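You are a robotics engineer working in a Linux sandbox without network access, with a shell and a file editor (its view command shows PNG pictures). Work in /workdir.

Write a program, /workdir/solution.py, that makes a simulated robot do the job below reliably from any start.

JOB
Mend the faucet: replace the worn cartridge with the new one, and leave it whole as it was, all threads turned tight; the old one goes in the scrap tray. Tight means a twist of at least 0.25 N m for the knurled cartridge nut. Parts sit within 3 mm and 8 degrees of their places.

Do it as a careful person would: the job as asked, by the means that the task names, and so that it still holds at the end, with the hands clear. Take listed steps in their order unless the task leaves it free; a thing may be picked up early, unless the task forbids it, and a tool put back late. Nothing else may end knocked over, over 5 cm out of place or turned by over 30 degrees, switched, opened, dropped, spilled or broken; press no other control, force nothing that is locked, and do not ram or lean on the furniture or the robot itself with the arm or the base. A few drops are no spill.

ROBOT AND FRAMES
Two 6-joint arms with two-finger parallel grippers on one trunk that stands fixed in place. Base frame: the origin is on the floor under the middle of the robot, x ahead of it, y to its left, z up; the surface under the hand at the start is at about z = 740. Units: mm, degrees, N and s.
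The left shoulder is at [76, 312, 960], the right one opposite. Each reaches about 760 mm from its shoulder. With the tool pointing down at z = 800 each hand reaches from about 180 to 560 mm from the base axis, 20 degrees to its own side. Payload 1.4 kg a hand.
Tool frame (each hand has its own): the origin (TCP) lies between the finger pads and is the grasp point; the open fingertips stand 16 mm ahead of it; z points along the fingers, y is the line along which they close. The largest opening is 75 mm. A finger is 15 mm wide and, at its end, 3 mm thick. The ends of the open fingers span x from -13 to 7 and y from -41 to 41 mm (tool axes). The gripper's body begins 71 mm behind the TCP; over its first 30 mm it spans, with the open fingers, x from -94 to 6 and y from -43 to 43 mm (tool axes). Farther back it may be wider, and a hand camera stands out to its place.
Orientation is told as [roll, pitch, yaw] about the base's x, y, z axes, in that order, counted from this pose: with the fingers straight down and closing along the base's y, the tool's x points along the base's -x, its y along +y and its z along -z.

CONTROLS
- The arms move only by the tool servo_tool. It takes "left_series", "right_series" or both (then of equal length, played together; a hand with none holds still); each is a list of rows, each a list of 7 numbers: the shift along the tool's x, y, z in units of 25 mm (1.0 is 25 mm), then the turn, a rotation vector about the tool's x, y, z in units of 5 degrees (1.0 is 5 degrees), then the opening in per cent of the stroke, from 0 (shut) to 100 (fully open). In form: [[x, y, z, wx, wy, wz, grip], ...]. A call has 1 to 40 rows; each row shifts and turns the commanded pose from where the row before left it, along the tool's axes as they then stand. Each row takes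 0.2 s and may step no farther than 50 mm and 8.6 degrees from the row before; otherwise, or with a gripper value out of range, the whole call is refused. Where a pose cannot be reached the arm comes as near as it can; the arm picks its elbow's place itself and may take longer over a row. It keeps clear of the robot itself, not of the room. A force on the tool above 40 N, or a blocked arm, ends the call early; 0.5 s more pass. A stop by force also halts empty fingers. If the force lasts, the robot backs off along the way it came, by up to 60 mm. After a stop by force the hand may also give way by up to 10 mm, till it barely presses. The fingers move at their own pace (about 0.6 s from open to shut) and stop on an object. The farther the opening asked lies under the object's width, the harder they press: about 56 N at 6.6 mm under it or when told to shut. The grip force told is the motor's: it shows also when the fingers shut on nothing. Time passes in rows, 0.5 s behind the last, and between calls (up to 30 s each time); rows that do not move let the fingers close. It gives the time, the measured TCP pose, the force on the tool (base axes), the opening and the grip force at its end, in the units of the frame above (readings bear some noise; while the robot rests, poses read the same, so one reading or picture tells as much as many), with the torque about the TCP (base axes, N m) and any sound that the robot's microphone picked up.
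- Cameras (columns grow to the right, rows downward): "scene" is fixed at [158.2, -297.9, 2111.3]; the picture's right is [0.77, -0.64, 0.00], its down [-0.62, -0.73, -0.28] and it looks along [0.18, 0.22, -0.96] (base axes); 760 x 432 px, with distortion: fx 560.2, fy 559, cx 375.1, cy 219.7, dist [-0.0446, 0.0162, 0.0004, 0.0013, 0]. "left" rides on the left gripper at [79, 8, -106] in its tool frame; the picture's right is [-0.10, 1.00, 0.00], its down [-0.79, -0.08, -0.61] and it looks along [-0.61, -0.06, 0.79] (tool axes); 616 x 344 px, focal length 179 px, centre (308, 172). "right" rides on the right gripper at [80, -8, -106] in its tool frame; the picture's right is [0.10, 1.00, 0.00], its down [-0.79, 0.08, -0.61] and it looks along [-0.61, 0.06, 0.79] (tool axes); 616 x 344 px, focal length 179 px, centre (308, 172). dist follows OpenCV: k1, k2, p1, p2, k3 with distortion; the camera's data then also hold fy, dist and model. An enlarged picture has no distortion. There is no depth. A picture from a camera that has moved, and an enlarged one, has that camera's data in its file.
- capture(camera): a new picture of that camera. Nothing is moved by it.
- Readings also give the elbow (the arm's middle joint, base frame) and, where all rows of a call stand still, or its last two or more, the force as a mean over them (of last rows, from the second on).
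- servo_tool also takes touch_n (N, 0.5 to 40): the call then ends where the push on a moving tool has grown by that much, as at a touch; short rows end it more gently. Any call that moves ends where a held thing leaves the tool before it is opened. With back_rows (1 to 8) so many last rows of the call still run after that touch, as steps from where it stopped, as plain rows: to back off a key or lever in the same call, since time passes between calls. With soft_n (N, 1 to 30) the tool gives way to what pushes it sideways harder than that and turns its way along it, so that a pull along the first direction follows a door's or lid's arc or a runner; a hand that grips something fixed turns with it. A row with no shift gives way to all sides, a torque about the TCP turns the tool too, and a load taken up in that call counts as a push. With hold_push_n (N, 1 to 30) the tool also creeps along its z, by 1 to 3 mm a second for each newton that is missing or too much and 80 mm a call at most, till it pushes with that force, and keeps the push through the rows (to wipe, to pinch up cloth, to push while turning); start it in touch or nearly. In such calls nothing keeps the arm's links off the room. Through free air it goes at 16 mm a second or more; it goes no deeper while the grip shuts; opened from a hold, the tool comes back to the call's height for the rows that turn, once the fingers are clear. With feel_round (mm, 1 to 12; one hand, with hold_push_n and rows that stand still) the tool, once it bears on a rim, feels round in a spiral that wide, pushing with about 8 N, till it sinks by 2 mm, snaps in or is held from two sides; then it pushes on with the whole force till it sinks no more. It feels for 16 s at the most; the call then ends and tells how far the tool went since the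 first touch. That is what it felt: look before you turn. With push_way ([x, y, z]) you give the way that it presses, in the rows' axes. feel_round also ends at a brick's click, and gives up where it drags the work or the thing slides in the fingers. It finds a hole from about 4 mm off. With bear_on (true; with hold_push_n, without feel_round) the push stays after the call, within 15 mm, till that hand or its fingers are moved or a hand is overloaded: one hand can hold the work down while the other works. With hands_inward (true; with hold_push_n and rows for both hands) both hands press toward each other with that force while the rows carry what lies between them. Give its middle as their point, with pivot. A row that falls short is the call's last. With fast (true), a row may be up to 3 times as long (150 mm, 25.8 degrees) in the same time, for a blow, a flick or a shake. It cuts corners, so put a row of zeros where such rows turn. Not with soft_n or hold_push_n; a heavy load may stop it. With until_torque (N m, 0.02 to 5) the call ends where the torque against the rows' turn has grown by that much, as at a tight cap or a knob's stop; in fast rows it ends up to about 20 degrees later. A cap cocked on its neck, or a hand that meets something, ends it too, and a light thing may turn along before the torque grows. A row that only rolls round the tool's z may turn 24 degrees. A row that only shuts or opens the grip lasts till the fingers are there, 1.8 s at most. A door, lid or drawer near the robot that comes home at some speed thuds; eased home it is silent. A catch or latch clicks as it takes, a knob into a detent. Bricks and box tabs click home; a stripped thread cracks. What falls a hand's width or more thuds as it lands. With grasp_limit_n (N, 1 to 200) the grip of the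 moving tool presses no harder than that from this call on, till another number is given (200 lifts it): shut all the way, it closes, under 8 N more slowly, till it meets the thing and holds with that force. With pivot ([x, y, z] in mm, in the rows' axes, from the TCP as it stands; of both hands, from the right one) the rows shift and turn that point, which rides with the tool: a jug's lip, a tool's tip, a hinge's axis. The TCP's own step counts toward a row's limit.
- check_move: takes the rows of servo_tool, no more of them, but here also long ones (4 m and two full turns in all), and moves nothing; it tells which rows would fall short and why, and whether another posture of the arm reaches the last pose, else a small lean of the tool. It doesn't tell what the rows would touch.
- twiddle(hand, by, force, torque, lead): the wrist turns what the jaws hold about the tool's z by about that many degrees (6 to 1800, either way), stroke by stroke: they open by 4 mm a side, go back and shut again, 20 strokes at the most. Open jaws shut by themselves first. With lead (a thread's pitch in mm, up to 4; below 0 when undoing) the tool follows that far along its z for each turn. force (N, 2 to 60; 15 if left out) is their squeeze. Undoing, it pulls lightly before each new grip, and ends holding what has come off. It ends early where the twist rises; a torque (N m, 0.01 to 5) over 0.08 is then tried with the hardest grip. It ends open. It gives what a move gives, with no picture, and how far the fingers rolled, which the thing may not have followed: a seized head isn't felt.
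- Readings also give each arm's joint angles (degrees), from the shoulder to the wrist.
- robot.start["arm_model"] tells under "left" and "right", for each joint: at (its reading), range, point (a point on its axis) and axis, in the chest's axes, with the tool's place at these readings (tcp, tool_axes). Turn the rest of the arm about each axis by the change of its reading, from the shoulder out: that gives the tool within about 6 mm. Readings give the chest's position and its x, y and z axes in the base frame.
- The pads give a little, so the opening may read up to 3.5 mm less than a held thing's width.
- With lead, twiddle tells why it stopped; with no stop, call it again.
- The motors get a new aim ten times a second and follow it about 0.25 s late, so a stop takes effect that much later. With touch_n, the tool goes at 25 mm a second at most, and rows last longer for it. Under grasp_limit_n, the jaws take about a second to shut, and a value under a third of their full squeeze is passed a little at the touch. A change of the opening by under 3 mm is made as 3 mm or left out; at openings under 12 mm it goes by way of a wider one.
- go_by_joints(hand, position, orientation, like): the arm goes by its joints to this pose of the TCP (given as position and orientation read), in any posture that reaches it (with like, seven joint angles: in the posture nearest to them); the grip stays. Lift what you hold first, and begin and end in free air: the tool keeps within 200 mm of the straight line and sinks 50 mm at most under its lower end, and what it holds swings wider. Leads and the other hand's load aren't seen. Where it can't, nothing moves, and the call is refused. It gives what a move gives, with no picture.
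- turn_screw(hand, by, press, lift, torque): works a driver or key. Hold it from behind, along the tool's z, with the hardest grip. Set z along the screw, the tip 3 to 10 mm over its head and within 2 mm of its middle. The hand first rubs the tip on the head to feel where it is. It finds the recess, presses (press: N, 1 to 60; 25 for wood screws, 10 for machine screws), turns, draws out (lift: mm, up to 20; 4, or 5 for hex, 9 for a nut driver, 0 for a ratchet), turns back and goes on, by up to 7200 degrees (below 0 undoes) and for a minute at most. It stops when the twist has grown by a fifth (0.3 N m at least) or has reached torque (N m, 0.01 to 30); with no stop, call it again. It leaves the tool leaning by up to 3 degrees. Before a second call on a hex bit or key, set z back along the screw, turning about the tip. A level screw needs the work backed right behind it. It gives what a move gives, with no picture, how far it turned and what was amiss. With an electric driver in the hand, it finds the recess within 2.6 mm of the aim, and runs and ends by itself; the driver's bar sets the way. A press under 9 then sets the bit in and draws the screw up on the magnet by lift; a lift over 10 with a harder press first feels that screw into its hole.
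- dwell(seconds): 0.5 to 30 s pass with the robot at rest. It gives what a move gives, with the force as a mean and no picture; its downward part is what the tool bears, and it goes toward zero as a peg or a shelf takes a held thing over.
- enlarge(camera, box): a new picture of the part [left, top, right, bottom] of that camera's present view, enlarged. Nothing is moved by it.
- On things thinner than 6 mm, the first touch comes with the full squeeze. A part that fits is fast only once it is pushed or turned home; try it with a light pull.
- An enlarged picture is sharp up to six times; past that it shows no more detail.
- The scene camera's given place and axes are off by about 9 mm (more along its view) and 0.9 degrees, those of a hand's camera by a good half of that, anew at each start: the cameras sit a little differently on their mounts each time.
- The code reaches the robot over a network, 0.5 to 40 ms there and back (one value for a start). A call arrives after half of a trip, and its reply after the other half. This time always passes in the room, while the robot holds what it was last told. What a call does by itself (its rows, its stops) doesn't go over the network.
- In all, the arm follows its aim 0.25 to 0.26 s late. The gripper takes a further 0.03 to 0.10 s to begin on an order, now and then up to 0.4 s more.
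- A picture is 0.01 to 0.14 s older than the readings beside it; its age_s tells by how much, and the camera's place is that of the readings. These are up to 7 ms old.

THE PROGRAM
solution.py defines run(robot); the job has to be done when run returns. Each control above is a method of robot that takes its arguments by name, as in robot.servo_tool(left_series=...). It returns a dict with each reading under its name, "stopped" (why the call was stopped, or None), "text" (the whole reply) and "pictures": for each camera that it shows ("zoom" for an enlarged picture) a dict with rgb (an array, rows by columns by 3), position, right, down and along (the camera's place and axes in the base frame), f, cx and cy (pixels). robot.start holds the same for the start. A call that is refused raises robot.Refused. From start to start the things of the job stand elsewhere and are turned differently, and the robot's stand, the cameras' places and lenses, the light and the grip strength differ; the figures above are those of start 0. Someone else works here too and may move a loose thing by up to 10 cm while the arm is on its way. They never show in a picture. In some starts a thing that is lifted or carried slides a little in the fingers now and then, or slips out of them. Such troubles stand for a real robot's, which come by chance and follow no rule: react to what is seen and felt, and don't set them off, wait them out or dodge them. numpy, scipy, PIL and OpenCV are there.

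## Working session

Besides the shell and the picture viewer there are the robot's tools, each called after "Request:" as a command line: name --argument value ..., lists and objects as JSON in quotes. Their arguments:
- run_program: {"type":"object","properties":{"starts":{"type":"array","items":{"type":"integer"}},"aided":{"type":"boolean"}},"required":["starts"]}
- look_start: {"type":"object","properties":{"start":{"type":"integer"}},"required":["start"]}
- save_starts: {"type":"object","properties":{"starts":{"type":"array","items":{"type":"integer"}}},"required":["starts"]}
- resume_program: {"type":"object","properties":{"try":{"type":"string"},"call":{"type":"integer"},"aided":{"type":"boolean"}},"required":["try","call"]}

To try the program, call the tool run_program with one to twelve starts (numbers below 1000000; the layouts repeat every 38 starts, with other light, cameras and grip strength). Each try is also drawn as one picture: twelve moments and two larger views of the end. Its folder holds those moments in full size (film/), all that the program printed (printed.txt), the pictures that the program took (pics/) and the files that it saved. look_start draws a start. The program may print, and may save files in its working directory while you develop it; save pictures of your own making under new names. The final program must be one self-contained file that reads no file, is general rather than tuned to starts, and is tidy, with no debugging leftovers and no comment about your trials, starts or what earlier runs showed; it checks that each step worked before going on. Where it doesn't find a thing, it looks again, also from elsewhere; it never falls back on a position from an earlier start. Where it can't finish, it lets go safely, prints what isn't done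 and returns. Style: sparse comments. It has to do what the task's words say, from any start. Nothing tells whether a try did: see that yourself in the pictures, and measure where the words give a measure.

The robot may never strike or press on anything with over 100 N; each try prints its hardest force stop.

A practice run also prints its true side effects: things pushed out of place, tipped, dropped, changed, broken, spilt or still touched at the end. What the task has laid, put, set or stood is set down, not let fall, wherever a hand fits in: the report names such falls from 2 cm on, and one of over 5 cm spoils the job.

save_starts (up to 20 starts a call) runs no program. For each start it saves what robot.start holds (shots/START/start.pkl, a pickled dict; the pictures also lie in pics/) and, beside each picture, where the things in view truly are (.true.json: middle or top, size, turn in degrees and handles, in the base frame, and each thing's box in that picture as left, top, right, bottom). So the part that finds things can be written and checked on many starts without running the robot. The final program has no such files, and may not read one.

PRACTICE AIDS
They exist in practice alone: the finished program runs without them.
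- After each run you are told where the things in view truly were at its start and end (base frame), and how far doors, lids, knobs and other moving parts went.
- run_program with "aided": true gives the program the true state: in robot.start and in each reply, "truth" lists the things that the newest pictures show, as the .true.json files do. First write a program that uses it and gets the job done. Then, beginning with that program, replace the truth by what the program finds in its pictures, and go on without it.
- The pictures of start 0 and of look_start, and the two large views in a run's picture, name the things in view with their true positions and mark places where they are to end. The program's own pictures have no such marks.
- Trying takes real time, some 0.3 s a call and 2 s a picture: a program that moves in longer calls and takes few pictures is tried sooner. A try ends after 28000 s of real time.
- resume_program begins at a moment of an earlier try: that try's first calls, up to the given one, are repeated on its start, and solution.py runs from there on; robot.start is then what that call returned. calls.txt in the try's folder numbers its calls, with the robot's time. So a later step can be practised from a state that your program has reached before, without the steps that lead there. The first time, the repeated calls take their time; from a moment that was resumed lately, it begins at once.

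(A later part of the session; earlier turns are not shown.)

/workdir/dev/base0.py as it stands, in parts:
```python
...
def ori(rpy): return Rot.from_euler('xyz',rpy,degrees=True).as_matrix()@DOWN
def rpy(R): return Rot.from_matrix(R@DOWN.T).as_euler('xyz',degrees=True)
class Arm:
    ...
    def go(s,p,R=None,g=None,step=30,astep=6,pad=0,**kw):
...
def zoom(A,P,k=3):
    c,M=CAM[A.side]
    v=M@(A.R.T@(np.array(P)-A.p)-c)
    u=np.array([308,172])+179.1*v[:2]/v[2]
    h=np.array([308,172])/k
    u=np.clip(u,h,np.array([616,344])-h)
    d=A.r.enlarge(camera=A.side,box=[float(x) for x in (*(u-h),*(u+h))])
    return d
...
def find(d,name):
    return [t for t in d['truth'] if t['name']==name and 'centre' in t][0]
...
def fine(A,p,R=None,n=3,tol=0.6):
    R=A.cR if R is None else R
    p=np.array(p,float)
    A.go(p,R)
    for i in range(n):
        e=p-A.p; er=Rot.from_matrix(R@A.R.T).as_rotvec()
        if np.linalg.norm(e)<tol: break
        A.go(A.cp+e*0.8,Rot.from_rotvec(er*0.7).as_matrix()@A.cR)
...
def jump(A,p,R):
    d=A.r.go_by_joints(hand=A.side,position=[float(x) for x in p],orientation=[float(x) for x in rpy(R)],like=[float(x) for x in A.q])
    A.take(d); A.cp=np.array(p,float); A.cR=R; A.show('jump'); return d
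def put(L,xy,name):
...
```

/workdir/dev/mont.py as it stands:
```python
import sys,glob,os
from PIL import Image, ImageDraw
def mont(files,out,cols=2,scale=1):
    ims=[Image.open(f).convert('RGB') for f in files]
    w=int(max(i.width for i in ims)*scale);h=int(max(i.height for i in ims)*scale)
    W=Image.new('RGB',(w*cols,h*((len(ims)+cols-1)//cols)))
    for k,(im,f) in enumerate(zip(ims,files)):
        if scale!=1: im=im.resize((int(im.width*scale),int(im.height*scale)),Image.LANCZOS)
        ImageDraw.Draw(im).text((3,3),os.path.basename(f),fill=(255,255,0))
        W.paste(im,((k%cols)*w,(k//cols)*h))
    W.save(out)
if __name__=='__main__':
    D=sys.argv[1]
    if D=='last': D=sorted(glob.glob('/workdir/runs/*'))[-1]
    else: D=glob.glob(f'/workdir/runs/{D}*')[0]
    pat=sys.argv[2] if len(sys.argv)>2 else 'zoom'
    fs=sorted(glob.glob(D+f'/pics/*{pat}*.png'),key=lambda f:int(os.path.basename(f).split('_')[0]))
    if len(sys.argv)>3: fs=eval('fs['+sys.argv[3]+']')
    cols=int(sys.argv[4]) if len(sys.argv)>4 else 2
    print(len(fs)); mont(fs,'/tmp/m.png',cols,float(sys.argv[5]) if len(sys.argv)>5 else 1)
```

View /tmp/m.png

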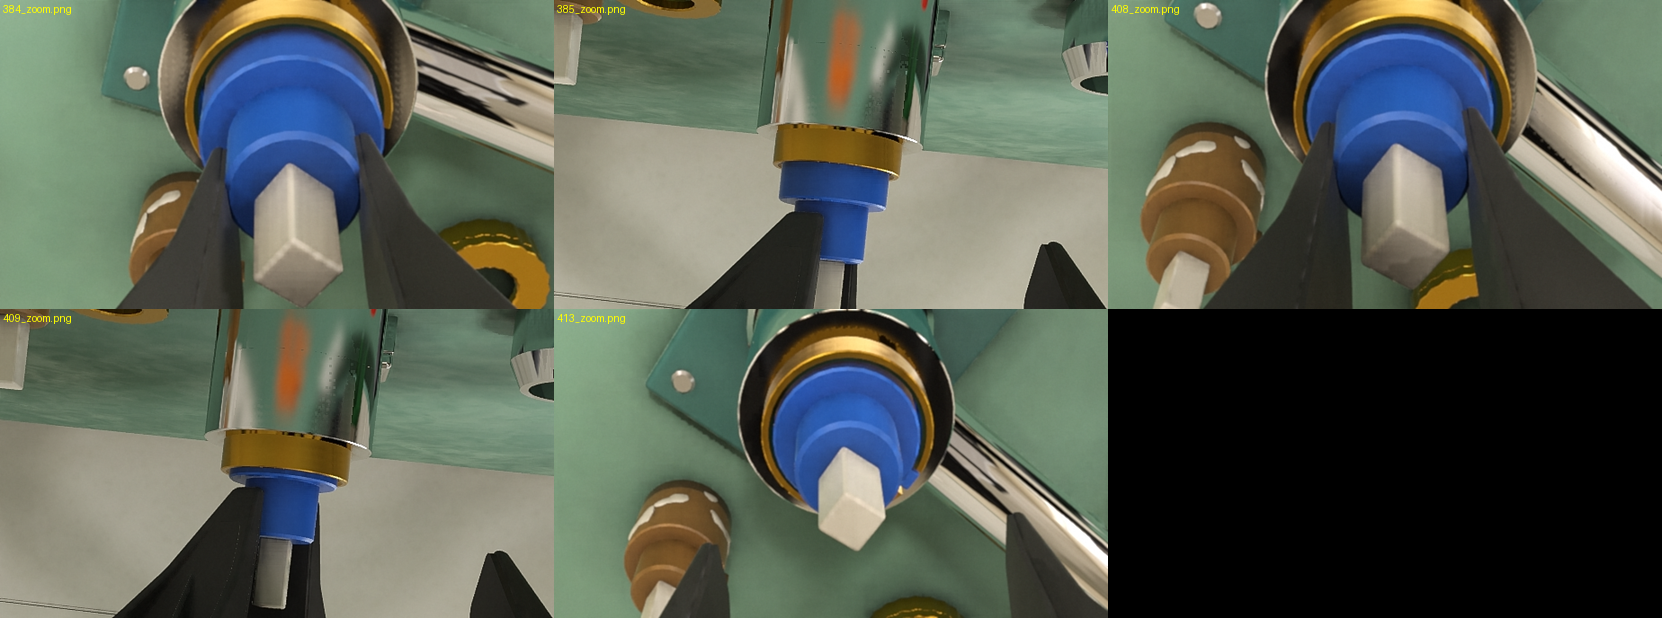

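```bash
cd /workdir && cat > /tmp/run.py <<'E'
def run(robot):
    L=Arm(robot,'left'); Rr=Arm(robot,'right'); L.quiet=1; Rr.quiet=1
    F=np.array([425,230,0.]); N='knurled cartridge nut'
    def sh(d,tag,name=N):
        t=find(d,name); print(tag,t['centre'],t['foot_top_z'][0],t['yaw'],t['tilt'],L.p,rpy(L.R)[2].round(1),L.cp-L.p,L.f,L.t[2],L.w)
    C=np.array([512,338,0.])
    L.go(L.cp+[0,0,20])
    jump(L,C+[-3,0,900],ori([0,0,-40]))
    fine(L,C+[2,-1,790]); fine(L,C+[2,-1,759],n=2)
    d=zoom(L,C+[0,0,750],3); sh(d,'pre')
    d=L.go(L.cp,g=0,pad=3); sh(d,'grip')
    L.go(L.cp+[0,0,160])
    d=L.go(F+[0,0,920],ori([0,0,80])); d=L.go(F+[0,0,895]); 
    d=zoom(L,F+[0,0,850],3); sh(d,'hover')
    for z in (885,875):
        t=find(d,N); e=F[:2]-np.array(t['centre'][:2])
        d=L.go(L.cp*[1,1,0]+[*e*0.9,z],step=4); sh(d,'dn')
    t=find(d,N); e=F[:2]-np.array(t['centre'][:2]); L.go(L.cp+[*e*0.9,0])
    for k in range(5):
        d=L.go(L.cp+[0,0,-8],step=4); sh(d,'dn')
    zoom(L,F+[0,0,840],5); zoom(Rr,F+[0,0,840],6)
    for k in range(6):
        d=L.go(L.cp,ori([0,0,80-20*(k+1)])); sh(d,'turn')
    d=L.go(L.cp+[0,0,26],step=4); sh(d,'pull')
    zoom(L,F+[0,0,840],5); zoom(Rr,F+[0,0,840],6)
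E
cat dev/base0.py /tmp/run.py | sed "s/A.show('jump'); //" > solution.py
```

```text
(no output)
```

Request:
resume_program --try "018_start5" --call 358 --aided true

```text
start 5: the program ran to its end; ended at 442 s after 34 calls; force stops 0; side effects: mixer nut is still touched; picture: runs/019_start5/film.png
truly, at the start (base frame, mm): new cartridge middle [315.0, 111.0, 778.0], turned 149.0 degrees; heat limit ring middle [425.0, 230.0, 848.0], turned -180.0 degrees; faucet lever middle [425.0, 266.0, 872.0], turned -180.0 degrees; faucet dome middle [425.0, 230.0, 842.0], turned -180.0 degrees; scrap tray top [453.0, -28.0, 744.0], turned -166.0 degrees; bleach cup middle [180.0, 240.0, 756.0], turned -82.0 degrees; scrap tray middle [453.0, -28.0, 751.0], turned -166.0 degrees; cup cover middle [240.0, 40.0, 749.0], turned -86.0 degrees
truly, at the end (base frame, mm): new cartridge middle [425.0, 231.0, 840.0], turned -177.0 degrees; heat limit ring middle [310.0, 248.0, 745.0], turned 178.0 degrees; faucet lever middle [402.0, 412.0, 752.0], turned -180.0 degrees; knurled cartridge nut middle [425.0, 230.0, 841.0], turned 10.0 degrees; faucet dome middle [311.0, 341.0, 756.0], turned 180.0 degrees; worn cartridge middle [519.0, 229.0, 778.0], turned -179.0 degrees; scrap tray middle [453.0, -28.0, 751.0], turned -166.0 degrees; cup cover middle [240.0, 40.0, 749.0], turned -86.0 degrees; bleach cup middle [180.0, 240.0, 756.0], turned -82.0 degrees; leaflet middle [796.0, 102.0, 873.0], turned -74.0 degrees
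pre [512.0, 338.0, 747.0] 740.0 10.0 0 [512.9 336.7 757.5] -40.2 [-1.7   0.86 -5.22] [-3.9  0.   0.6] 0.04 52.4
grip [512.0, 337.0, 748.0] 740.0 9.0 0 [512.8 336.7 757.5] -40.2 [-1.6   0.86 -5.22] [-5.7 -0.2  1.4] 0.0 47.0
hover [424.0, 228.0, 888.0] 880.0 130.0 1 [426.  231.1 897. ] 79.7 [-1.  -1.1 -2. ] [1.1 0.2 1.2] 0.04 47.0
dn [425.0, 228.0, 880.0] 872.0 130.0 1 [426.8 231.2 889.4] 79.7 [-0.9  0.6 -4.4] [-0.4 -0.7  0.1] 0.0 47.0
dn [423.0, 228.0, 870.0] 862.0 130.0 1 [425.9 232.7 879.5] 79.9 [ 0.   0.9 -4.5] [ 0.6 -0.3  0.9] 0.05 47.0
dn [425.0, 229.0, 862.0] 854.0 129.0 1 [427.6 234.  871.6] 79.9 [ 0.1  1.4 -4.6] [ 0.1 -0.9  0.5] 0.07 47.0
dn [425.0, 229.0, 854.0] 846.0 129.0 1 [428.1 234.  863. ] 79.9 [-0.4  1.4 -4. ] [ 0.3 -0.5  1.5] 0.03 47.0
dn [425.0, 229.0, 846.0] 838.0 129.0 1 [427.2 234.2 855.4] 79.8 [ 0.5  1.2 -4.4] [ 0.7 -0.5  1. ] 0.0 47.0
dn [425.0, 230.0, 841.0] 834.0 129.0 0 [427.9 234.7 850.7] 79.8 [-0.2  0.7 -7.7] [ 0.7 -0.2  4.2] 0.01 47.0
dn [425.0, 230.0, 841.0] 834.0 129.0 0 [428.  234.6 850.3] 79.8 [ -0.3   0.8 -15.3] [1.6 0.  9.5] 0.03 47.0
turn [425.0, 230.0, 841.0] 834.0 111.0 0 [427.9 233.  849.8] 61.3 [ -0.2   2.4 -14.8] [-2.5 -0.9  5.5] 0.09 47.0
turn [425.0, 230.0, 841.0] 834.0 90.0 0 [428.4 231.9 849.9] 41.2 [ -0.7   3.5 -14.9] [-2.6 -0.7  5.1] 0.08 47.0
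turn [425.0, 230.0, 841.0] 834.0 70.0 0 [428.7 232.  850. ] 21.3 [ -1.    3.4 -15. ] [ 0.5 -1.9  6.5] 0.13 47.0
turn [425.0, 230.0, 841.0] 834.0 50.0 0 [428.2 229.6 849.4] 0.9 [ -0.5   5.8 -14.4] [-6.3  0.4  4.7] 0.11 47.0
turn [425.0, 230.0, 841.0] 834.0 30.0 0 [428.  229.4 849.5] -19.1 [ -0.3   6.  -14.5] [ 0.3 -1.7  6.6] 0.11 47.0
turn [425.0, 230.0, 841.0] 833.0 10.0 0 [427.5 229.4 849.4] -38.7 [  0.2   6.  -14.4] [ 3.6 -3.5  7.8] 0.08 47.0
pull [425.0, 230.0, 841.0] 833.0 10.0 0 [425.8 229.3 850.9] -39.0 [ 1.9  6.1 10.1] [-2.  -1.2 -5.7] 0.07 47.0
```

```bash
cd /workdir && tail -2 runs/019_start5/calls.txt; python3 dev/mont.py last zoom 1: 3 0.9
```

```text
391 442.4 s enlarge
392 442.4 s enlarge
6
```

View /tmp/m.png

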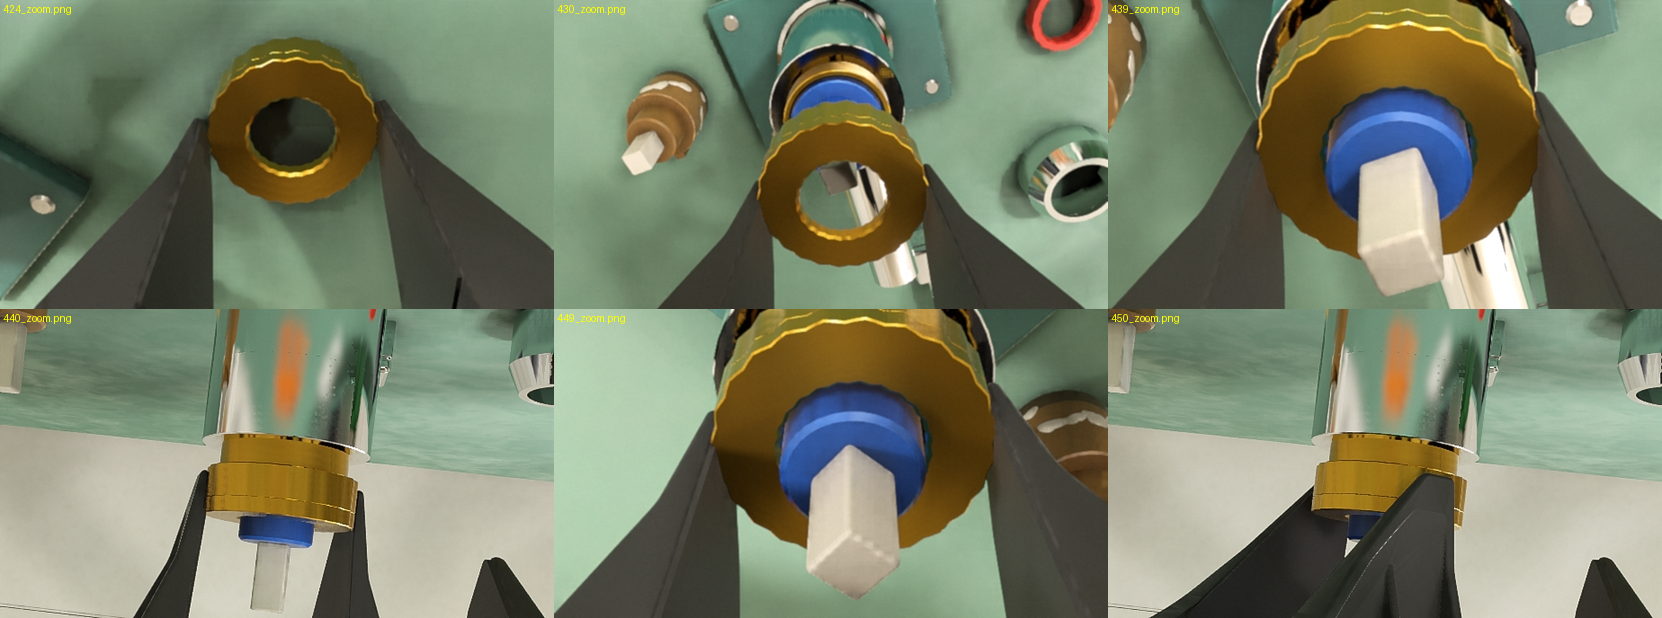

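```bash
cd /workdir && cat > /tmp/run.py <<'E'
def run(robot):
    L=Arm(robot,'left'); Rr=Arm(robot,'right'); L.quiet=1; Rr.quiet=1
    F=np.array([425,230,0.]); N='knurled cartridge nut'
    def sh(d,tag,name=N):
        t=find(d,name); print(tag,t['foot_top_z'][0],t['yaw'],L.p,rpy(L.R)[2].round(1),rpy(L.cR)[2].round(1),L.f,L.t[2],L.w,d['stopped'],d.get('sound'))
    L.cp=np.array([427.7,235.4,861.]); L.cR=ori([0,0,-40])
    L.go(L.cp+[0,-3,-16])
    for s in range(14):
        L.go(L.cp,g=90,pad=1)
        L.go([428,232,848-s*0.5],ori([0,0,80]),astep=8)
        d=L.go(L.cp,g=0,pad=3)
        if s<9:
            d=L.go(L.cp,ori([0,0,-40]),astep=8,until_torque=0.25); sh(d,'stroke')
            if d['stopped']: print(d['text']); return
        else:
            for k in range(12):
                d=L.go(L.cp,ori([0,0,80-10*(k+1)])); sh(d,'  turn')
                if abs(L.t[2])>0.55: return
E
cat dev/base0.py /tmp/run.py | sed "s/A.show('jump'); //" > solution.py
```

```text
(no output)
```

Request:
resume_program --try "019_start5" --call 392 --aided true

```text
start 5: the program ran to its end; ended at 579 s after 75 calls; force stops 0; side effects: mixer nut is still touched; picture: runs/020_start5/film.png
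truly, at the start (base frame, mm): new cartridge middle [315.0, 111.0, 778.0], turned 149.0 degrees; heat limit ring middle [425.0, 230.0, 848.0], turned -180.0 degrees; faucet lever middle [425.0, 266.0, 872.0], turned -180.0 degrees; faucet dome middle [425.0, 230.0, 842.0], turned -180.0 degrees; scrap tray top [453.0, -28.0, 744.0], turned -166.0 degrees; bleach cup middle [180.0, 240.0, 756.0], turned -82.0 degrees; scrap tray middle [453.0, -28.0, 751.0], turned -166.0 degrees; cup cover middle [240.0, 40.0, 749.0], turned -86.0 degrees
truly, at the end (base frame, mm): new cartridge middle [425.0, 231.0, 840.0], turned -177.0 degrees; heat limit ring middle [310.0, 248.0, 745.0], turned 178.0 degrees; faucet lever middle [402.0, 412.0, 752.0], turned -180.0 degrees; knurled cartridge nut middle [425.0, 230.0, 835.0], turned 126.0 degrees; faucet dome middle [311.0, 341.0, 756.0], turned 180.0 degrees; worn cartridge middle [519.0, 229.0, 778.0], turned -179.0 degrees; scrap tray middle [453.0, -28.0, 751.0], turned -166.0 degrees; cup cover middle [240.0, 40.0, 749.0], turned -86.0 degrees; bleach cup middle [180.0, 240.0, 756.0], turned -82.0 degrees; leaflet middle [796.0, 102.0, 873.0], turned -74.0 degrees
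  turn 829.0 20.0 [425.9 230.8 845.1] 71.0 70.0 [-2.6 -1.   0.3] 0.09 47.0 None None
  turn 829.0 10.0 [425.5 230.3 844.9] 60.7 60.0 [-7.5 -0.1  0.5] 0.1 47.0 None None
  turn 829.0 1.0 [425.1 229.6 844.9] 50.8 50.0 [-8.1 -0.5  0.9] 0.11 47.0 None None
  turn 829.0 -9.0 [425.2 229.6 845. ] 41.3 40.0 [-2.2 -1.6  0.3] 0.05 47.0 None None
  turn 829.0 -19.0 [425.  230.1 845. ] 31.1 30.0 [-4.  -0.9 -0.6] 0.09 46.7 None None
  turn 829.0 -29.0 [424.8 230.3 845.1] 21.0 20.0 [-3.8 -1.2  0.8] 0.1 47.0 None None
  turn 829.0 -39.0 [424.6 230.4 845. ] 11.0 10.0 [-3.9 -1.5  0.6] 0.06 47.0 None None
  turn 829.0 -49.0 [424.3 230.2 845. ] 1.0 0.0 [-4.3  0.2  0.1] 0.09 46.7 None None
  turn 829.0 -58.0 [424.3 230.4 845.1] -8.9 -10.0 [-1.8 -1.   1.2] 0.09 46.7 None None
  turn 829.0 -68.0 [423.8 230.4 844.9] -19.0 -20.0 [-6.6 -0.8  0.5] 0.08 46.7 None None
  turn 829.0 -78.0 [424.3 230.8 845. ] -28.7 -30.0 [ 0.  -2.6  0.2] 0.09 46.7 None None
  turn 829.0 -88.0 [424.3 230.8 844.8] -38.7 -40.0 [ 0.1 -1.1 -0.3] 0.09 46.7 None None
  turn 829.0 -96.0 [425.7 229.7 845.5] 71.0 70.0 [-4.7 -0.6 -0.1] 0.08 47.0 None None
  turn 828.0 -105.0 [425.6 230.1 845.5] 61.4 60.0 [-1.6 -1.8  0. ] 0.08 47.0 None None
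  turn 828.0 -115.0 [425.2 229.6 845.4] 51.3 50.0 [-3.1 -1.2  0. ] 0.07 47.0 None None
  turn 828.0 -125.0 [424.9 230.2 845.5] 41.2 40.0 [-3.4 -0.7  0.8] 0.06 47.0 None None
  turn 828.0 -135.0 [424.6 230.4 845.5] 31.3 30.0 [-2.4 -1.4 -0.2] 0.11 47.0 None None
  turn 828.0 -145.0 [424.1 230.  845.4] 21.2 20.0 [-3.5 -0.8  0.2] 0.1 47.0 None None
  turn 828.0 -156.0 [423.9 230.2 845.3] 10.9 10.0 [-5.1 -1.4  0.5] 0.1 47.0 None None
  turn 828.0 -166.0 [423.9 230.2 845.3] 1.0 0.0 [-4.1 -1.7 -0.1] 0.08 47.0 None None
  turn 828.0 -175.0 [423.6 230.7 845.2] -9.0 -10.0 [-4.  -0.5  0.9] 0.11 47.0 None None
  turn 828.0 175.0 [423.8 230.5 845.2] -19.0 -20.0 [-0.2 -0.1  0.1] 0.06 47.0 None None
  turn 828.0 165.0 [424.  231.2 845.1] -29.0 -30.0 [ 0.9 -1.4  0.4] 0.1 47.0 None None
  turn 828.0 155.0 [424.  231.2 845.1] -38.6 -40.0 [ 2.1 -2.4  1.1] 0.1 47.0 None None
  turn 828.0 147.0 [426.  230.8 845.2] 70.9 70.0 [-3.2 -0.9 -0.4] 0.11 47.2 None None
  turn 828.0 138.0 [425.3 230.3 845. ] 61.7 60.0 [-1.1 -2.1  0.4] 0.11 47.2 None None
  turn 828.0 130.0 [425.3 229.8 845. ] 53.5 50.0 [-5.2 -0.9 -0.2] 0.5 47.2 None None
  turn 828.0 128.0 [427.1 231.  844.9] 42.4 40.0 [-6.5  0.4  0.1] 0.27 47.0 None None
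  turn 828.0 126.0 [427.8 231.  844.9] 35.7 30.0 [-5.8  0.5  1. ] 0.82 46.7 None None
```

```bash
cd /workdir && tail -1 runs/020_start5/calls.txt; head -12 runs/020_start5/printed.txt; cat > /tmp/run.py <<'E'
def run(robot):
    L=Arm(robot,'left'); Rr=Arm(robot,'right'); L.quiet=1; Rr.quiet=1
    F=np.array([425,230,0.]); N='knurled cartridge nut'
    def sh(d,tag,name=N):
        t=find(d,name); print(tag,t['foot_top_z'][0],t['yaw'],L.p,rpy(L.R)[2].round(1),rpy(L.cR)[2].round(1),L.f,L.t[2],L.w,d['stopped'],[l for l in d['text'].split('\n') if 'sound' in l or 'hear' in l])
    L.cp=np.array([428,232,842.]); L.cR=ori([0,0,30])
    print(robot.start.keys())
    for k in range(20):
        d=L.go(L.cp,ori([0,0,30-3*(k+1)])); sh(d,'  turn')
    print(d['text'])
E
cat dev/base0.py /tmp/run.py | sed "s/A.show('jump'); //" > solution.py
```

```text
467 578.7 s servo_tool
stroke 833.0 -108.0 [424.2 231.  844.8] -38.6 -40.0 [ 1.7 -1.1 -0.1] 0.08 46.7 None None
stroke 832.0 134.0 [424.6 230.8 845.2] -38.9 -40.0 [ 0.9 -1.7 -0.2] 0.07 47.0 None None
stroke 832.0 16.0 [423.6 231.6 844.2] -38.8 -40.0 [ 1.6 -3.  -0.3] 0.06 47.2 None None
stroke 831.0 -102.0 [424.4 231.2 845.6] -38.8 -40.0 [ 2.4 -1.6  1.8] 0.12 47.0 None None
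stroke 831.0 140.0 [423.5 231.  844.8] -38.8 -40.0 [-0.2 -2.2 -0.4] 0.06 46.7 None None
stroke 830.0 23.0 [424.7 230.5 844.2] -38.6 -40.0 [ 1.4 -0.9  0.2] 0.07 47.0 None None
stroke 830.0 -95.0 [423.9 231.2 844.8] -38.7 -40.0 [ 5.4 -2.5  0.3] 0.1 47.2 None None
stroke 830.0 146.0 [424.7 230.9 844.9] -39.0 -40.0 [ 6.6 -2.9 -0.2] 0.09 47.2 None None
stroke 829.0 27.0 [424.3 231.  845. ] -38.9 -40.0 [ 3.7 -3.6 -0.3] 0.08 46.7 None None
  turn 829.0 20.0 [425.9 230.8 845.1] 71.0 70.0 [-2.6 -1.   0.3] 0.09 47.0 None None
  turn 829.0 10.0 [425.5 230.3 844.9] 60.7 60.0 [-7.5 -0.1  0.5] 0.1 47.0 None None
  turn 829.0 1.0 [425.1 229.6 844.9] 50.8 50.0 [-8.1 -0.5  0.9] 0.11 47.0 None None
```

Request:
resume_program --try "020_start5" --call 467 --aided true

```text
start 5: the program ran to its end; ended at 595 s after 20 calls; force stops 0; side effects: none; picture: runs/021_start5/film.png
truly, at the start (base frame, mm): new cartridge middle [315.0, 111.0, 778.0], turned 149.0 degrees; heat limit ring middle [425.0, 230.0, 848.0], turned -180.0 degrees; faucet lever middle [425.0, 266.0, 872.0], turned -180.0 degrees; faucet dome middle [425.0, 230.0, 842.0], turned -180.0 degrees; scrap tray top [453.0, -28.0, 744.0], turned -166.0 degrees; bleach cup middle [180.0, 240.0, 756.0], turned -82.0 degrees; scrap tray middle [453.0, -28.0, 751.0], turned -166.0 degrees; cup cover middle [240.0, 40.0, 749.0], turned -86.0 degrees
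truly, at the end (base frame, mm): new cartridge middle [425.0, 231.0, 840.0], turned -177.0 degrees; heat limit ring middle [310.0, 248.0, 745.0], turned 178.0 degrees; knurled cartridge nut middle [425.0, 230.0, 835.0], turned 123.0 degrees; faucet dome middle [311.0, 341.0, 756.0], turned 180.0 degrees; worn cartridge middle [519.0, 229.0, 778.0], turned -179.0 degrees; scrap tray middle [453.0, -28.0, 751.0], turned -166.0 degrees; cup cover middle [240.0, 40.0, 749.0], turned -86.0 degrees; bleach cup middle [180.0, 240.0, 756.0], turned -82.0 degrees; leaflet middle [796.0, 102.0, 873.0], turned -74.0 degrees
[428.  230.9 845.1] 33.8 27.0 [-2.8  0.1 -0.3] 0.88 46.7 None []
  turn 828.0 123.0 [428.  230.9 845.2] 31.2 24.0 [-3.4  0.  -1.3] 0.97 46.7 None []
  turn 828.0 123.0 [429.3 231.2 845.1] 27.5 21.0 [-2.9 -0.4 -0.5] 0.86 47.0 None []
  turn 828.0 123.0 [431.6 231.6 845.2] 21.4 18.0 [-2.4  0.5  1. ] 0.28 46.4 None []
  turn 828.0 123.0 [433.  231.6 845. ] 18.0 15.0 [-6.3  0.4 -0.3] 0.38 46.2 None []
  turn 828.0 123.0 [433.6 231.4 845.6] 15.9 12.0 [ 0.5 -0.2 -0.3] 0.5 46.2 None []
  turn 828.0 123.0 [434.4 231.3 845.5] 13.6 9.0 [-1.8 -0.1  0.7] 0.59 45.9 None []
  turn 828.0 123.0 [458.1 229.6 846.3] 7.2 6.0 [-0.1  0.1 -0.1] -0.02 0.0 stopped in row 1 (left hand): the held thing left the tool; the commanded pose is now the measured one []
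  turn 828.0 123.0 [455.5 231.4 846.3] 4.8 3.0 [-2.7  0.5  0.2] 0.05 0.0 None []
  turn 828.0 123.0 [455.6 230.6 846.4] 2.2 0.0 [ 0.9 -1.2  1.1] 0.04 0.0 None []
  turn 828.0 123.0 [455.6 230.4 846.5] -1.1 -3.0 [ 1.2 -0.3 -0.7] 0.09 0.0 None []
  turn 828.0 123.0 [455.3 229.8 846.7] -4.0 -6.0 [-0.5 -0.2 -0.3] 0.05 0.0 None []
  turn 828.0 123.0 [455.4 229.9 846.7] -7.3 -9.0 [-1.   0.7 -0.4] 0.07 0.0 None []
  turn 828.0 123.0 [455.3 230.7 847.2] -10.1 -12.0 [ 0.5 -0.4 -0.4] 0.03 0.0 None []
  turn 828.0 123.0 [454.9 230.7 847.3] -13.2 -15.0 [-1.4  0.9 -0.4] 0.04 0.0 None []
  turn 828.0 123.0 [454.9 231.1 847.3] -16.1 -18.0 [-2.4  1.5 -0.9] 0.05 0.0 None []
  turn 828.0 123.0 [454.9 230.6 847.5] -19.1 -21.0 [-0.8 -0.6  0.1] 0.05 0.0 None []
  turn 828.0 123.0 [455.1 230.2 847.7] -22.2 -24.0 [2.7 0.3 0.5] 0.04 0.0 None []
  turn 828.0 123.0 [455.4 229.7 847.8] -25.2 -27.0 [1.4 0.9 0.8] 0.05 0.0 None []
  turn 828.0 123.0 [456.3 230.1 847.8] -28.4 -30.0 [0.4 0.5 0.6] 0.06 0.0 None []
time_s: 594.6
left_position: [456.3, 230.1, 847.8]
left_orientation: [2.2, -6.2, -28.4]
left_wrist_force: [0.4, 0.5, 0.6]
left_torque: [-0.01, 0.01, 0.06]
left_grip_width: 0.0
left_gripper_force: 38.5
left_joint angles: [11.9, 36.6, 0.0, 85.8, 51.1, 90.4, -16.3]
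left_elbow: [234.1, 263.1, 1171.9]
right_position: [418.2, 57.5, 884.9]
right_orientation: [0.3, -55.0, 80.1]
right_wrist_force: [-0.3, -0.5, -0.1]
right_torque: [0.02, 0.01, 0.01]
right_grip_width: 75.1
right_gripper_force: 0.1
right_joint angles: [36.1, 28.9, 0.0, 104.0, 1.5, 55.1, -29.1]
right_elbow: [179.0, -212.9, 1191.0]
left joints allow a turn about the tool's z of: [100.0, -140.0]
chest position: [-0.0, -0.0, 959.9]
chest axes: [[1.0, 0.0, 0.0], [0.0, 1.0, 0.0], [0.0, 0.0, 1.0]]
```

```bash
cd /workdir && cat > /tmp/run.py <<'E'
def run(robot):
    L=Arm(robot,'left'); Rr=Arm(robot,'right'); L.quiet=1; Rr.quiet=1
    F=np.array([425,230,0.])
    def sh(d,tag):
        t=find(d,N); print(tag,t['centre'],t['foot_top_z'][0],t['yaw'],t['tilt'],L.p,rpy(L.R)[2].round(1),L.cp-L.p,L.f,L.w,[l for l in d['text'].split('\n') if 'sound' in l or 'hear' in l or 'click' in l])
    L.cp=np.array([428,232,842.]); L.cR=ori([0,0,30])
    L.go(L.cp,ori([0,0,36])); L.go(L.cp,g=95,pad=2); L.go(L.cp+[0,0,80])
    for N,C,zg,zs,n in (('heat limit ring',[310,248,0],758,(885,877),4),('faucet dome',[311,341,0],759,(880,868),7)):
        C=np.array(C,float)
        jump(L,C+[0,0,900],ori([0,0,0]))
        L.go(L.cp,g=100)
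        fine(L,C+[1,-1,800]); fine(L,C+[1,-1,zg+1],n=2)
        d=zoom(L,C+[0,0,750],3); sh(d,'pre')
        d=L.go(L.cp,g=0,pad=3); sh(d,'grip')
        L.go(L.cp+[0,0,160])
        d=L.go(F+[0,0,920]); d=L.go(F+[0,0,903]); 
        d=zoom(L,F+[0,0,850],3); sh(d,'hover')
        for z in zs:
            t=find(d,N); e=F[:2]-np.array(t['centre'][:2])
            d=L.go(L.cp*[1,1,0]+[*e*0.9,z],step=4); sh(d,'dn')
        t=find(d,N); e=F[:2]-np.array(t['centre'][:2]); L.go(L.cp+[*e*0.9,0])
        for k in range(n):
            d=L.go(L.cp+[0,0,-8],step=4); sh(d,'dn')
        zoom(L,F+[0,0,840],4); zoom(Rr,F+[0,0,840],6)
        L.go(L.cp*[1,1,0]+[0,0,L.p[2]-2]); L.go(L.cp,g=100,pad=2); d=L.go(L.cp+[0,0,70]); sh(d,'free')
E
cat dev/base0.py /tmp/run.py | sed "s/A.show('jump'); //" > solution.py
```

```text
(no output)
```

Request:
resume_program --try "020_start5" --call 467 --aided true

```text
start 5: the program ran to its end; ended at 634 s after 55 calls; force stops 1, the hardest at 41 N; side effects: none; picture: runs/022_start5/film.png
truly, at the start (base frame, mm): new cartridge middle [315.0, 111.0, 778.0], turned 149.0 degrees; heat limit ring middle [425.0, 230.0, 848.0], turned -180.0 degrees; faucet lever middle [425.0, 266.0, 872.0], turned -180.0 degrees; faucet dome middle [425.0, 230.0, 842.0], turned -180.0 degrees; scrap tray top [453.0, -28.0, 744.0], turned -166.0 degrees; bleach cup middle [180.0, 240.0, 756.0], turned -82.0 degrees; scrap tray middle [453.0, -28.0, 751.0], turned -166.0 degrees; cup cover middle [240.0, 40.0, 749.0], turned -86.0 degrees
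truly, at the end (base frame, mm): new cartridge middle [425.0, 231.0, 840.0], turned -177.0 degrees; heat limit ring middle [310.0, 248.0, 745.0], turned 178.0 degrees; faucet lever middle [402.0, 412.0, 752.0], turned -180.0 degrees; knurled cartridge nut middle [425.0, 230.0, 835.0], turned 126.0 degrees; faucet dome middle [425.0, 230.0, 843.0], turned 180.0 degrees; worn cartridge middle [519.0, 229.0, 778.0], turned -179.0 degrees; scrap tray middle [453.0, -28.0, 751.0], turned -166.0 degrees; cup cover middle [240.0, 40.0, 749.0], turned -86.0 degrees; bleach cup middle [180.0, 240.0, 756.0], turned -82.0 degrees; leaflet middle [796.0, 102.0, 873.0], turned -74.0 degrees
pre [310.0, 248.0, 745.0] 740.0 178.0 0 [312.1 246.6 777.9] 0.2 [ -3.66   0.72 -44.82] [-1.6  0.8  4. ] 74.5 []
grip [310.0, 248.0, 745.0] 740.0 178.0 0 [307.4 236.1 780. ] -2.6 [  1.04  11.22 -46.92] [-5.2 -3.7  7.4] 0.0 []
hover [310.0, 248.0, 745.0] 740.0 178.0 0 [427.  230.8 950.7] 0.2 [ -2.   -0.8 -47.7] [-2.5 -0.6  0.8] 0.0 []
dn [310.0, 248.0, 745.0] 740.0 178.0 0 [482.4 223.3 937.5] 0.2 [ 46.1  -9.5 -52.5] [-4.6  1.3 -2.9] 0.0 []
dn [310.0, 248.0, 745.0] 740.0 178.0 0 [485.7 222.7 935.9] 0.2 [146.3 -25.1 -58.9] [-6.1  0.4 -1.6] 0.0 []
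dn [310.0, 248.0, 745.0] 740.0 178.0 0 [486.1 221.2 922.3] 0.1 [249.4 -39.8 -53.3] [-6.3  0.9 -1.8] 0.0 []
dn [310.0, 248.0, 745.0] 740.0 178.0 0 [487.9 222.4 916.6] 0.2 [247.6 -41.  -55.6] [0.2 0.1 1.4] 0.0 []
dn [310.0, 248.0, 745.0] 740.0 178.0 0 [488.  221.6 906.3] 0.2 [247.5 -40.2 -53.3] [ 4.6 -1.4  1.4] 0.0 []
dn [310.0, 248.0, 745.0] 740.0 178.0 0 [488.7 221.8 898.4] 0.2 [246.8 -40.4 -53.4] [ 4.8 -0.6  0.6] 0.0 []
free [310.0, 248.0, 745.0] 740.0 178.0 0 [487.4 221.7 936.8] 0.0 [248.1 -40.3  29.6] [-1.8  0.4 -0.2] 75.1 []
pre [311.0, 341.0, 756.0] 740.0 180.0 0 [312.  340.  760.2] -0.2 [-1.92 -0.72 -2.44] [-0.8 -0.3  1.4] 75.1 []
grip [311.0, 339.0, 756.0] 740.0 180.0 0 [310.8 340.2 759.2] -0.1 [-0.72 -0.92 -1.44] [1.4 0.2 2.2] 52.4 []
hover [427.0, 232.0, 906.0] 890.0 180.0 1 [426.8 230.  910.3] -0.2 [-1.8  0.  -7.3] [0.9 0.  1. ] 52.4 []
dn [425.0, 231.0, 881.0] 865.0 180.0 0 [424.9 229.3 884.7] -0.3 [-1.7 -1.1 -4.7] [-3.2  2.3 -0.4] 52.4 []
dn [425.0, 229.0, 870.0] 854.0 180.0 0 [425.1 227.8 873.5] -0.3 [-1.9 -0.5 -5.5] [-0.6 -0.4  1.2] 52.4 []
dn [425.0, 229.0, 862.0] 846.0 180.0 0 [425.7 228.1 866. ] -0.3 [-2.5  0.1 -6. ] [-0.1 -0.1  1.5] 52.4 []
dn [425.0, 229.0, 854.0] 837.0 180.0 0 [425.2 227.9 857.4] -0.3 [-2.   0.3 -5.4] [ 2.8 -0.5  1. ] 52.4 []
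dn [425.0, 229.0, 846.0] 830.0 180.0 0 [425.9 227.6 850.1] -0.3 [-2.7  0.6 -6.1] [0.1 0.4 2.1] 52.4 []
dn [425.0, 230.0, 843.0] 827.0 180.0 0 [425.4 228.5 846.5] -0.2 [ -2.2  -0.3 -10.5] [ 1.3 -0.7  4.8] 52.4 []
dn [425.0, 230.0, 843.0] 827.0 180.0 0 [425.4 228.4 846. ] -0.2 [ -2.2  -0.2 -18. ] [ 2.6 -0.4  9. ] 52.4 []
dn [425.0, 230.0, 843.0] 827.0 180.0 0 [425.5 228.5 845.7] -0.2 [ -2.3  -0.3 -25.7] [ 4.3 -0.1 12.8] 52.4 []
dn [425.0, 230.0, 843.0] 827.0 180.0 0 [425.3 228.5 845.3] -0.2 [ -2.1  -0.3 -33.3] [ 4.1 -0.2 15.5] 52.4 []
free [425.0, 230.0, 843.0] 827.0 180.0 0 [422.2 229.  906.8] -0.3 [ 1.  -0.8  6.5] [-0.6 -0.3 -1.5] 75.1 []
```

```bash
cd /workdir && tail -8 runs/022_start5/calls.txt; cat > /tmp/run.py <<'E'
def run(robot):
    L=Arm(robot,'left'); Rr=Arm(robot,'right'); L.quiet=1; Rr.quiet=1
    F=np.array([425,230,0.]); N='faucet dome'
    def sh(d,tag):
        t=find(d,N); print(tag,t['centre'],t['foot_top_z'][0],t['yaw'],t['tilt'],L.p,rpy(L.R).round(1),L.cp-L.p,L.f,L.w,d['stopped'],[l for l in d['text'].split('\n') if not l.startswith(('time_s','left','right','chest'))])
    L.cp=np.array([423.2,228.2,812.]); L.cR=ori([0,0,0]); L.g=0
    for k in range(7):
        d=L.go(L.cp+[0,0,-7],step=4); sh(d,'dn')
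        if d['stopped']: break
    zoom(L,F+[0,0,840],4); zoom(Rr,F+[0,0,840],6)
E
cat dev/base0.py /tmp/run.py | sed "s/A.show('jump'); //" > solution.py
```

```text
515 628.5 s servo_tool
516 629.5 s servo_tool
517 630.4 s servo_tool
518 630.4 s enlarge
519 630.4 s enlarge
520 631.4 s servo_tool
521 632.7 s servo_tool
522 633.9 s servo_tool
```

Request:
resume_program --try "022_start5" --call 519 --aided true

```text
start 5: the program ran to its end; ended at 637 s after 9 calls; force stops 1, the hardest at 41 N; side effects: mixer dome is still touched; picture: runs/023_start5/film.png
truly, at the start (base frame, mm): new cartridge middle [315.0, 111.0, 778.0], turned 149.0 degrees; heat limit ring middle [425.0, 230.0, 848.0], turned -180.0 degrees; faucet lever middle [425.0, 266.0, 872.0], turned -180.0 degrees; faucet dome middle [425.0, 230.0, 842.0], turned -180.0 degrees; scrap tray top [453.0, -28.0, 744.0], turned -166.0 degrees; bleach cup middle [180.0, 240.0, 756.0], turned -82.0 degrees; scrap tray middle [453.0, -28.0, 751.0], turned -166.0 degrees; cup cover middle [240.0, 40.0, 749.0], turned -86.0 degrees
truly, at the end (base frame, mm): new cartridge middle [425.0, 231.0, 840.0], turned -177.0 degrees; heat limit ring middle [310.0, 248.0, 745.0], turned 178.0 degrees; faucet lever middle [402.0, 412.0, 752.0], turned -180.0 degrees; knurled cartridge nut middle [425.0, 230.0, 835.0], turned 126.0 degrees; faucet dome middle [425.0, 230.0, 842.0], turned 179.0 degrees; worn cartridge middle [519.0, 229.0, 778.0], turned -179.0 degrees; scrap tray middle [453.0, -28.0, 751.0], turned -166.0 degrees; cup cover middle [240.0, 40.0, 749.0], turned -86.0 degrees; bleach cup middle [180.0, 240.0, 756.0], turned -82.0 degrees; leaflet middle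 [796.0, 102.0, 873.0], turned -74.0 degrees
dn [425.0, 230.0, 842.0] 826.0 180.0 0 [425.9 229.  843.9] [-0.3 -0.2 -0.2] [ -2.7  -0.8 -38.9] [ 2.3  1.3 18.8] 52.4 None ['heard: snap', 'stops so far: 1, the hardest at 41 N']
dn [425.0, 230.0, 842.0] 826.0 180.0 0 [425.8 228.3 843.6] [-0.4 -0.4 -0.2] [ -2.6  -0.1 -45.6] [ 2.3  0.9 21.2] 52.4 None ['stops so far: 1, the hardest at 41 N']
dn [425.0, 230.0, 842.0] 826.0 180.0 0 [425.9 228.4 843.3] [-0.4 -0.4 -0.2] [ -2.7  -0.2 -52.3] [ 2.3  1.3 23.7] 52.4 None ['stops so far: 1, the hardest at 41 N']
dn [425.0, 230.0, 842.0] 826.0 180.0 0 [425.5 228.5 842.7] [-0.4 -0.4 -0.2] [ -2.3  -0.3 -58.7] [ 1.4  0.7 27.1] 52.4 None ['stops so far: 1, the hardest at 41 N']
dn [425.0, 230.0, 842.0] 826.0 180.0 0 [424.9 228.5 841.8] [-0.4 -0.3 -0.2] [ -1.7  -0.3 -64.8] [-0.1  1.6 29.2] 52.4 None ['stops so far: 1, the hardest at 41 N']
dn [425.0, 230.0, 842.0] 826.0 180.0 0 [423.6 228.8 839.1] [-0.3  0.1 -0.2] [ -0.4  -0.6 -69.1] [-1.1  0.8 31.2] 52.4 None ['stops so far: 1, the hardest at 41 N']
dn [425.0, 230.0, 842.0] 826.0 179.0 0 [422.9 228.9 837.1] [-0.2  0.4 -0.2] [  0.3  -0.7 -74.1] [-1.9  1.7 35.3] 52.4 None ['stops so far: 1, the hardest at 41 N']
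```

```bash
cd /workdir && cat > /tmp/run.py <<'E'
def run(robot):
    L=Arm(robot,'left'); Rr=Arm(robot,'right'); L.quiet=1; Rr.quiet=1
    F=np.array([425,230,0.]); N='faucet lever'
    def sh(d,tag):
        t=find(d,N); print(tag,t['centre'],t['foot_top_z'][0],t['yaw'],t['tilt'],L.p,L.cp-L.p,L.f[2],[l for l in d['text'].split('\n') if 'hear' in l])
    L.cp=np.array([423.2,228.2,805.]); L.cR=ori([0,0,0]); L.g=0
    L.go([423.2,228.2,840]); L.go(L.cp,g=100,pad=2); L.go(L.cp+[0,0,80])
    C=np.array([402,376,0.]); R0=ori([0,0,90])
    jump(L,C+[0,0,920],R0)
    L.go(L.cp,g=60)
    fine(L,C+[2,1,800]); fine(L,C+[2,1,761],n=2)
    d=zoom(L,C+[0,0,750],3); sh(d,'pre')
    d=L.go(L.cp,g=0,pad=3); sh(d,'grip')
    L.go(L.cp+[0,0,170])
    d=L.go(F+[0,0,930]); d=L.go(F+[0,0,908]); 
    d=zoom(L,F+[0,0,870],3); sh(d,'hover')
    for off in ((0,0),(-2,0),(2,0),(0,2),(0,-2),(0,0)):
        L.go(L.cp*[1,1,0]+[0,0,925]); L.go(L.cp*[1,1,0]+[0,0,906])
        for i in range(3):
            d=L.go(L.cp+[0,0,-3]); t=find(d,N); e=F[:2]+[0,36]+off-np.array(t['centre'][:2])
            if i<2: L.go(L.cp+[*e*0.9,0])
        sh(d,str(off))
        for k in range(3):
            d=L.go(L.cp+[0,0,-9],step=4); sh(d,'   ')
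    zoom(L,F+[0,0,860],4); zoom(Rr,F+[0,0,860],6)
    L.go(L.cp*[1,1,0]+[0,0,L.p[2]-2]); L.go(L.cp,g=70,pad=2); d=L.go(L.cp+[0,0,50]); sh(d,'free')
    zoom(L,F+[0,0,860],4); zoom(Rr,F+[0,0,860],6)
E
cat dev/base0.py /tmp/run.py | sed "s/A.show('jump'); //" > solution.py
```

```text
(no output)
```

Request:
resume_program --try "023_start5" --call 520 --aided true

```text
start 5: the program ran to its end; ended at 703 s after 83 calls; force stops 0; side effects: none; picture: runs/024_start5/film.png
truly, at the start (base frame, mm): new cartridge middle [315.0, 111.0, 778.0], turned 149.0 degrees; heat limit ring middle [425.0, 230.0, 848.0], turned -180.0 degrees; faucet lever middle [425.0, 266.0, 872.0], turned -180.0 degrees; faucet dome middle [425.0, 230.0, 842.0], turned -180.0 degrees; scrap tray top [453.0, -28.0, 744.0], turned -166.0 degrees; bleach cup middle [180.0, 240.0, 756.0], turned -82.0 degrees; scrap tray middle [453.0, -28.0, 751.0], turned -166.0 degrees; cup cover middle [240.0, 40.0, 749.0], turned -86.0 degrees
truly, at the end (base frame, mm): new cartridge middle [425.0, 231.0, 840.0], turned -177.0 degrees; heat limit ring middle [310.0, 248.0, 745.0], turned 178.0 degrees; faucet lever middle [417.0, 267.0, 876.0], turned -172.0 degrees; knurled cartridge nut middle [425.0, 230.0, 835.0], turned 126.0 degrees; faucet dome middle [425.0, 230.0, 842.0], turned 180.0 degrees; worn cartridge middle [519.0, 229.0, 778.0], turned -179.0 degrees; scrap tray top [453.0, -28.0, 744.0], turned -166.0 degrees; scrap tray middle [453.0, -28.0, 751.0], turned -166.0 degrees; cup cover middle [240.0, 40.0, 749.0], turned -86.0 degrees; bleach cup middle [180.0, 240.0, 756.0], turned -82.0 degrees; leaflet middle [796.0, 102.0, 873.0], turned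 -74.0 degrees
pre [402.0, 412.0, 752.0] 740.0 -180.0 0 [404.5 377.5 760.6] [-2.66 -2.34 -3.52] 2.1 []
grip [403.0, 413.0, 752.0] 740.0 179.0 0 [404.4 376.7 760.2] [-2.56 -1.54 -3.12] 2.4 []
hover [424.0, 272.0, 903.0] 891.0 179.0 0 [425.1 232.8 911.4] [-0.1 -2.8 -3.4] 1.3 []
(0, 0) [425.0, 266.0, 892.0] 880.0 179.0 0 [425.8 226.2 900.3] [-0.8 -2.5 -3.3] 1.6 []
    [425.0, 266.0, 890.0] 878.0 179.0 0 [426.2 226.3 897.8] [-1.2 -2.6 -9.8] 6.7 []
    [425.0, 265.0, 890.0] 878.0 179.0 0 [426.3 226.1 897.4] [ -1.3  -2.4 -18.4] 11.2 []
    [425.0, 265.0, 874.0] 861.0 180.0 0 [426.8 225.8 881.4] [ -1.8  -2.1 -11.4] 7.6 []
(-2, 0) [423.0, 264.0, 891.0] 879.0 180.0 1 [424.3 227.  899. ] [-1.1  0.3 -2. ] 0.7 []
    [424.0, 264.0, 890.0] 878.0 179.0 0 [425.6 226.7 897.6] [-2.4  0.6 -9.6] 6.9 []
    [424.0, 264.0, 890.0] 877.0 179.0 0 [425.6 226.3 897.2] [ -2.4   1.  -18.2] 10.1 []
    [424.0, 264.0, 889.0] 876.0 180.0 1 [425.3 225.7 896.5] [ -2.1   1.6 -26.5] 15.0 []
(2, 0) [428.0, 264.0, 892.0] 879.0 179.0 1 [430.2 227.2 900.4] [ 0.2  1.9 -3.4] -0.1 []
    [431.0, 264.0, 890.0] 877.0 179.0 1 [432.6 226.5 897.7] [-2.2  2.6 -9.7] 5.0 []
    [431.0, 264.0, 890.0] 877.0 179.0 1 [432.7 225.5 897.1] [ -2.3   3.6 -18.1] 9.4 []
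    [431.0, 264.0, 889.0] 876.0 179.0 1 [432.7 225.6 896.7] [ -2.3   3.5 -26.7] 14.9 []
(0, 2) [425.0, 266.0, 890.0] 877.0 179.0 2 [426.7 228.8 898.3] [-0.8  3.9 -1.3] 2.8 []
    [425.0, 266.0, 889.0] 876.0 179.0 1 [426.7 228.9 897.5] [-0.8  3.8 -9.5] 6.4 []
    [425.0, 266.0, 889.0] 876.0 179.0 1 [426.5 228.4 897. ] [ -0.6   4.3 -18. ] 9.3 []
    [425.0, 266.0, 889.0] 875.0 179.0 2 [426.6 228.2 896.4] [ -0.7   4.5 -26.4] 14.0 []
(0, -2) [426.0, 265.0, 893.0] 881.0 179.0 1 [427.5 225.7 901.7] [-3.4  1.6 -4.7] 0.2 []
    [426.0, 265.0, 890.0] 877.0 179.0 1 [427.4 225.6 897.6] [-3.3  1.7 -9.6] 6.2 []
    [426.0, 265.0, 890.0] 877.0 179.0 1 [427.5 225.5 897.1] [ -3.4   1.8 -18.1] 11.3 []
    [426.0, 265.0, 890.0] 877.0 179.0 1 [427.5 225.5 896.7] [ -3.4   1.8 -26.7] 14.6 []
(0, 0) [425.0, 264.0, 893.0] 880.0 179.0 1 [426.  226.5 900.8] [-3.7  5.3 -3.8] 1.2 []
    [425.0, 264.0, 890.0] 877.0 179.0 1 [426.1 226.6 897.6] [-3.8  5.2 -9.6] 6.4 []
    [425.0, 264.0, 889.0] 877.0 179.0 1 [426.2 226.  897.2] [ -3.9   5.8 -18.2] 10.8 []
    [425.0, 264.0, 889.0] 876.0 179.0 2 [426.1 226.  896.9] [ -3.8   5.8 -26.9] 14.3 []
free [417.0, 267.0, 876.0] 846.0 -172.0 48 [423.2 226.9 937.9] [-0.9  4.9  7. ] -0.8 []
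```

```bash
cd /workdir && python3 dev/mont.py last zoom 1: 3 0.9; head -8 runs/024_start5/printed.txt
```

```text
5
pre [402.0, 412.0, 752.0] 740.0 -180.0 0 [404.5 377.5 760.6] [-2.66 -2.34 -3.52] 2.1 []
grip [403.0, 413.0, 752.0] 740.0 179.0 0 [404.4 376.7 760.2] [-2.56 -1.54 -3.12] 2.4 []
hover [424.0, 272.0, 903.0] 891.0 179.0 0 [425.1 232.8 911.4] [-0.1 -2.8 -3.4] 1.3 []
(0, 0) [425.0, 266.0, 892.0] 880.0 179.0 0 [425.8 226.2 900.3] [-0.8 -2.5 -3.3] 1.6 []
    [425.0, 266.0, 890.0] 878.0 179.0 0 [426.2 226.3 897.8] [-1.2 -2.6 -9.8] 6.7 []
    [425.0, 265.0, 890.0] 878.0 179.0 0 [426.3 226.1 897.4] [ -1.3  -2.4 -18.4] 11.2 []
    [425.0, 265.0, 874.0] 861.0 180.0 0 [426.8 225.8 881.4] [ -1.8  -2.1 -11.4] 7.6 []
(-2, 0) [423.0, 264.0, 891.0] 879.0 180.0 1 [424.3 227.  899. ] [-1.1  0.3 -2. ] 0.7 []
```

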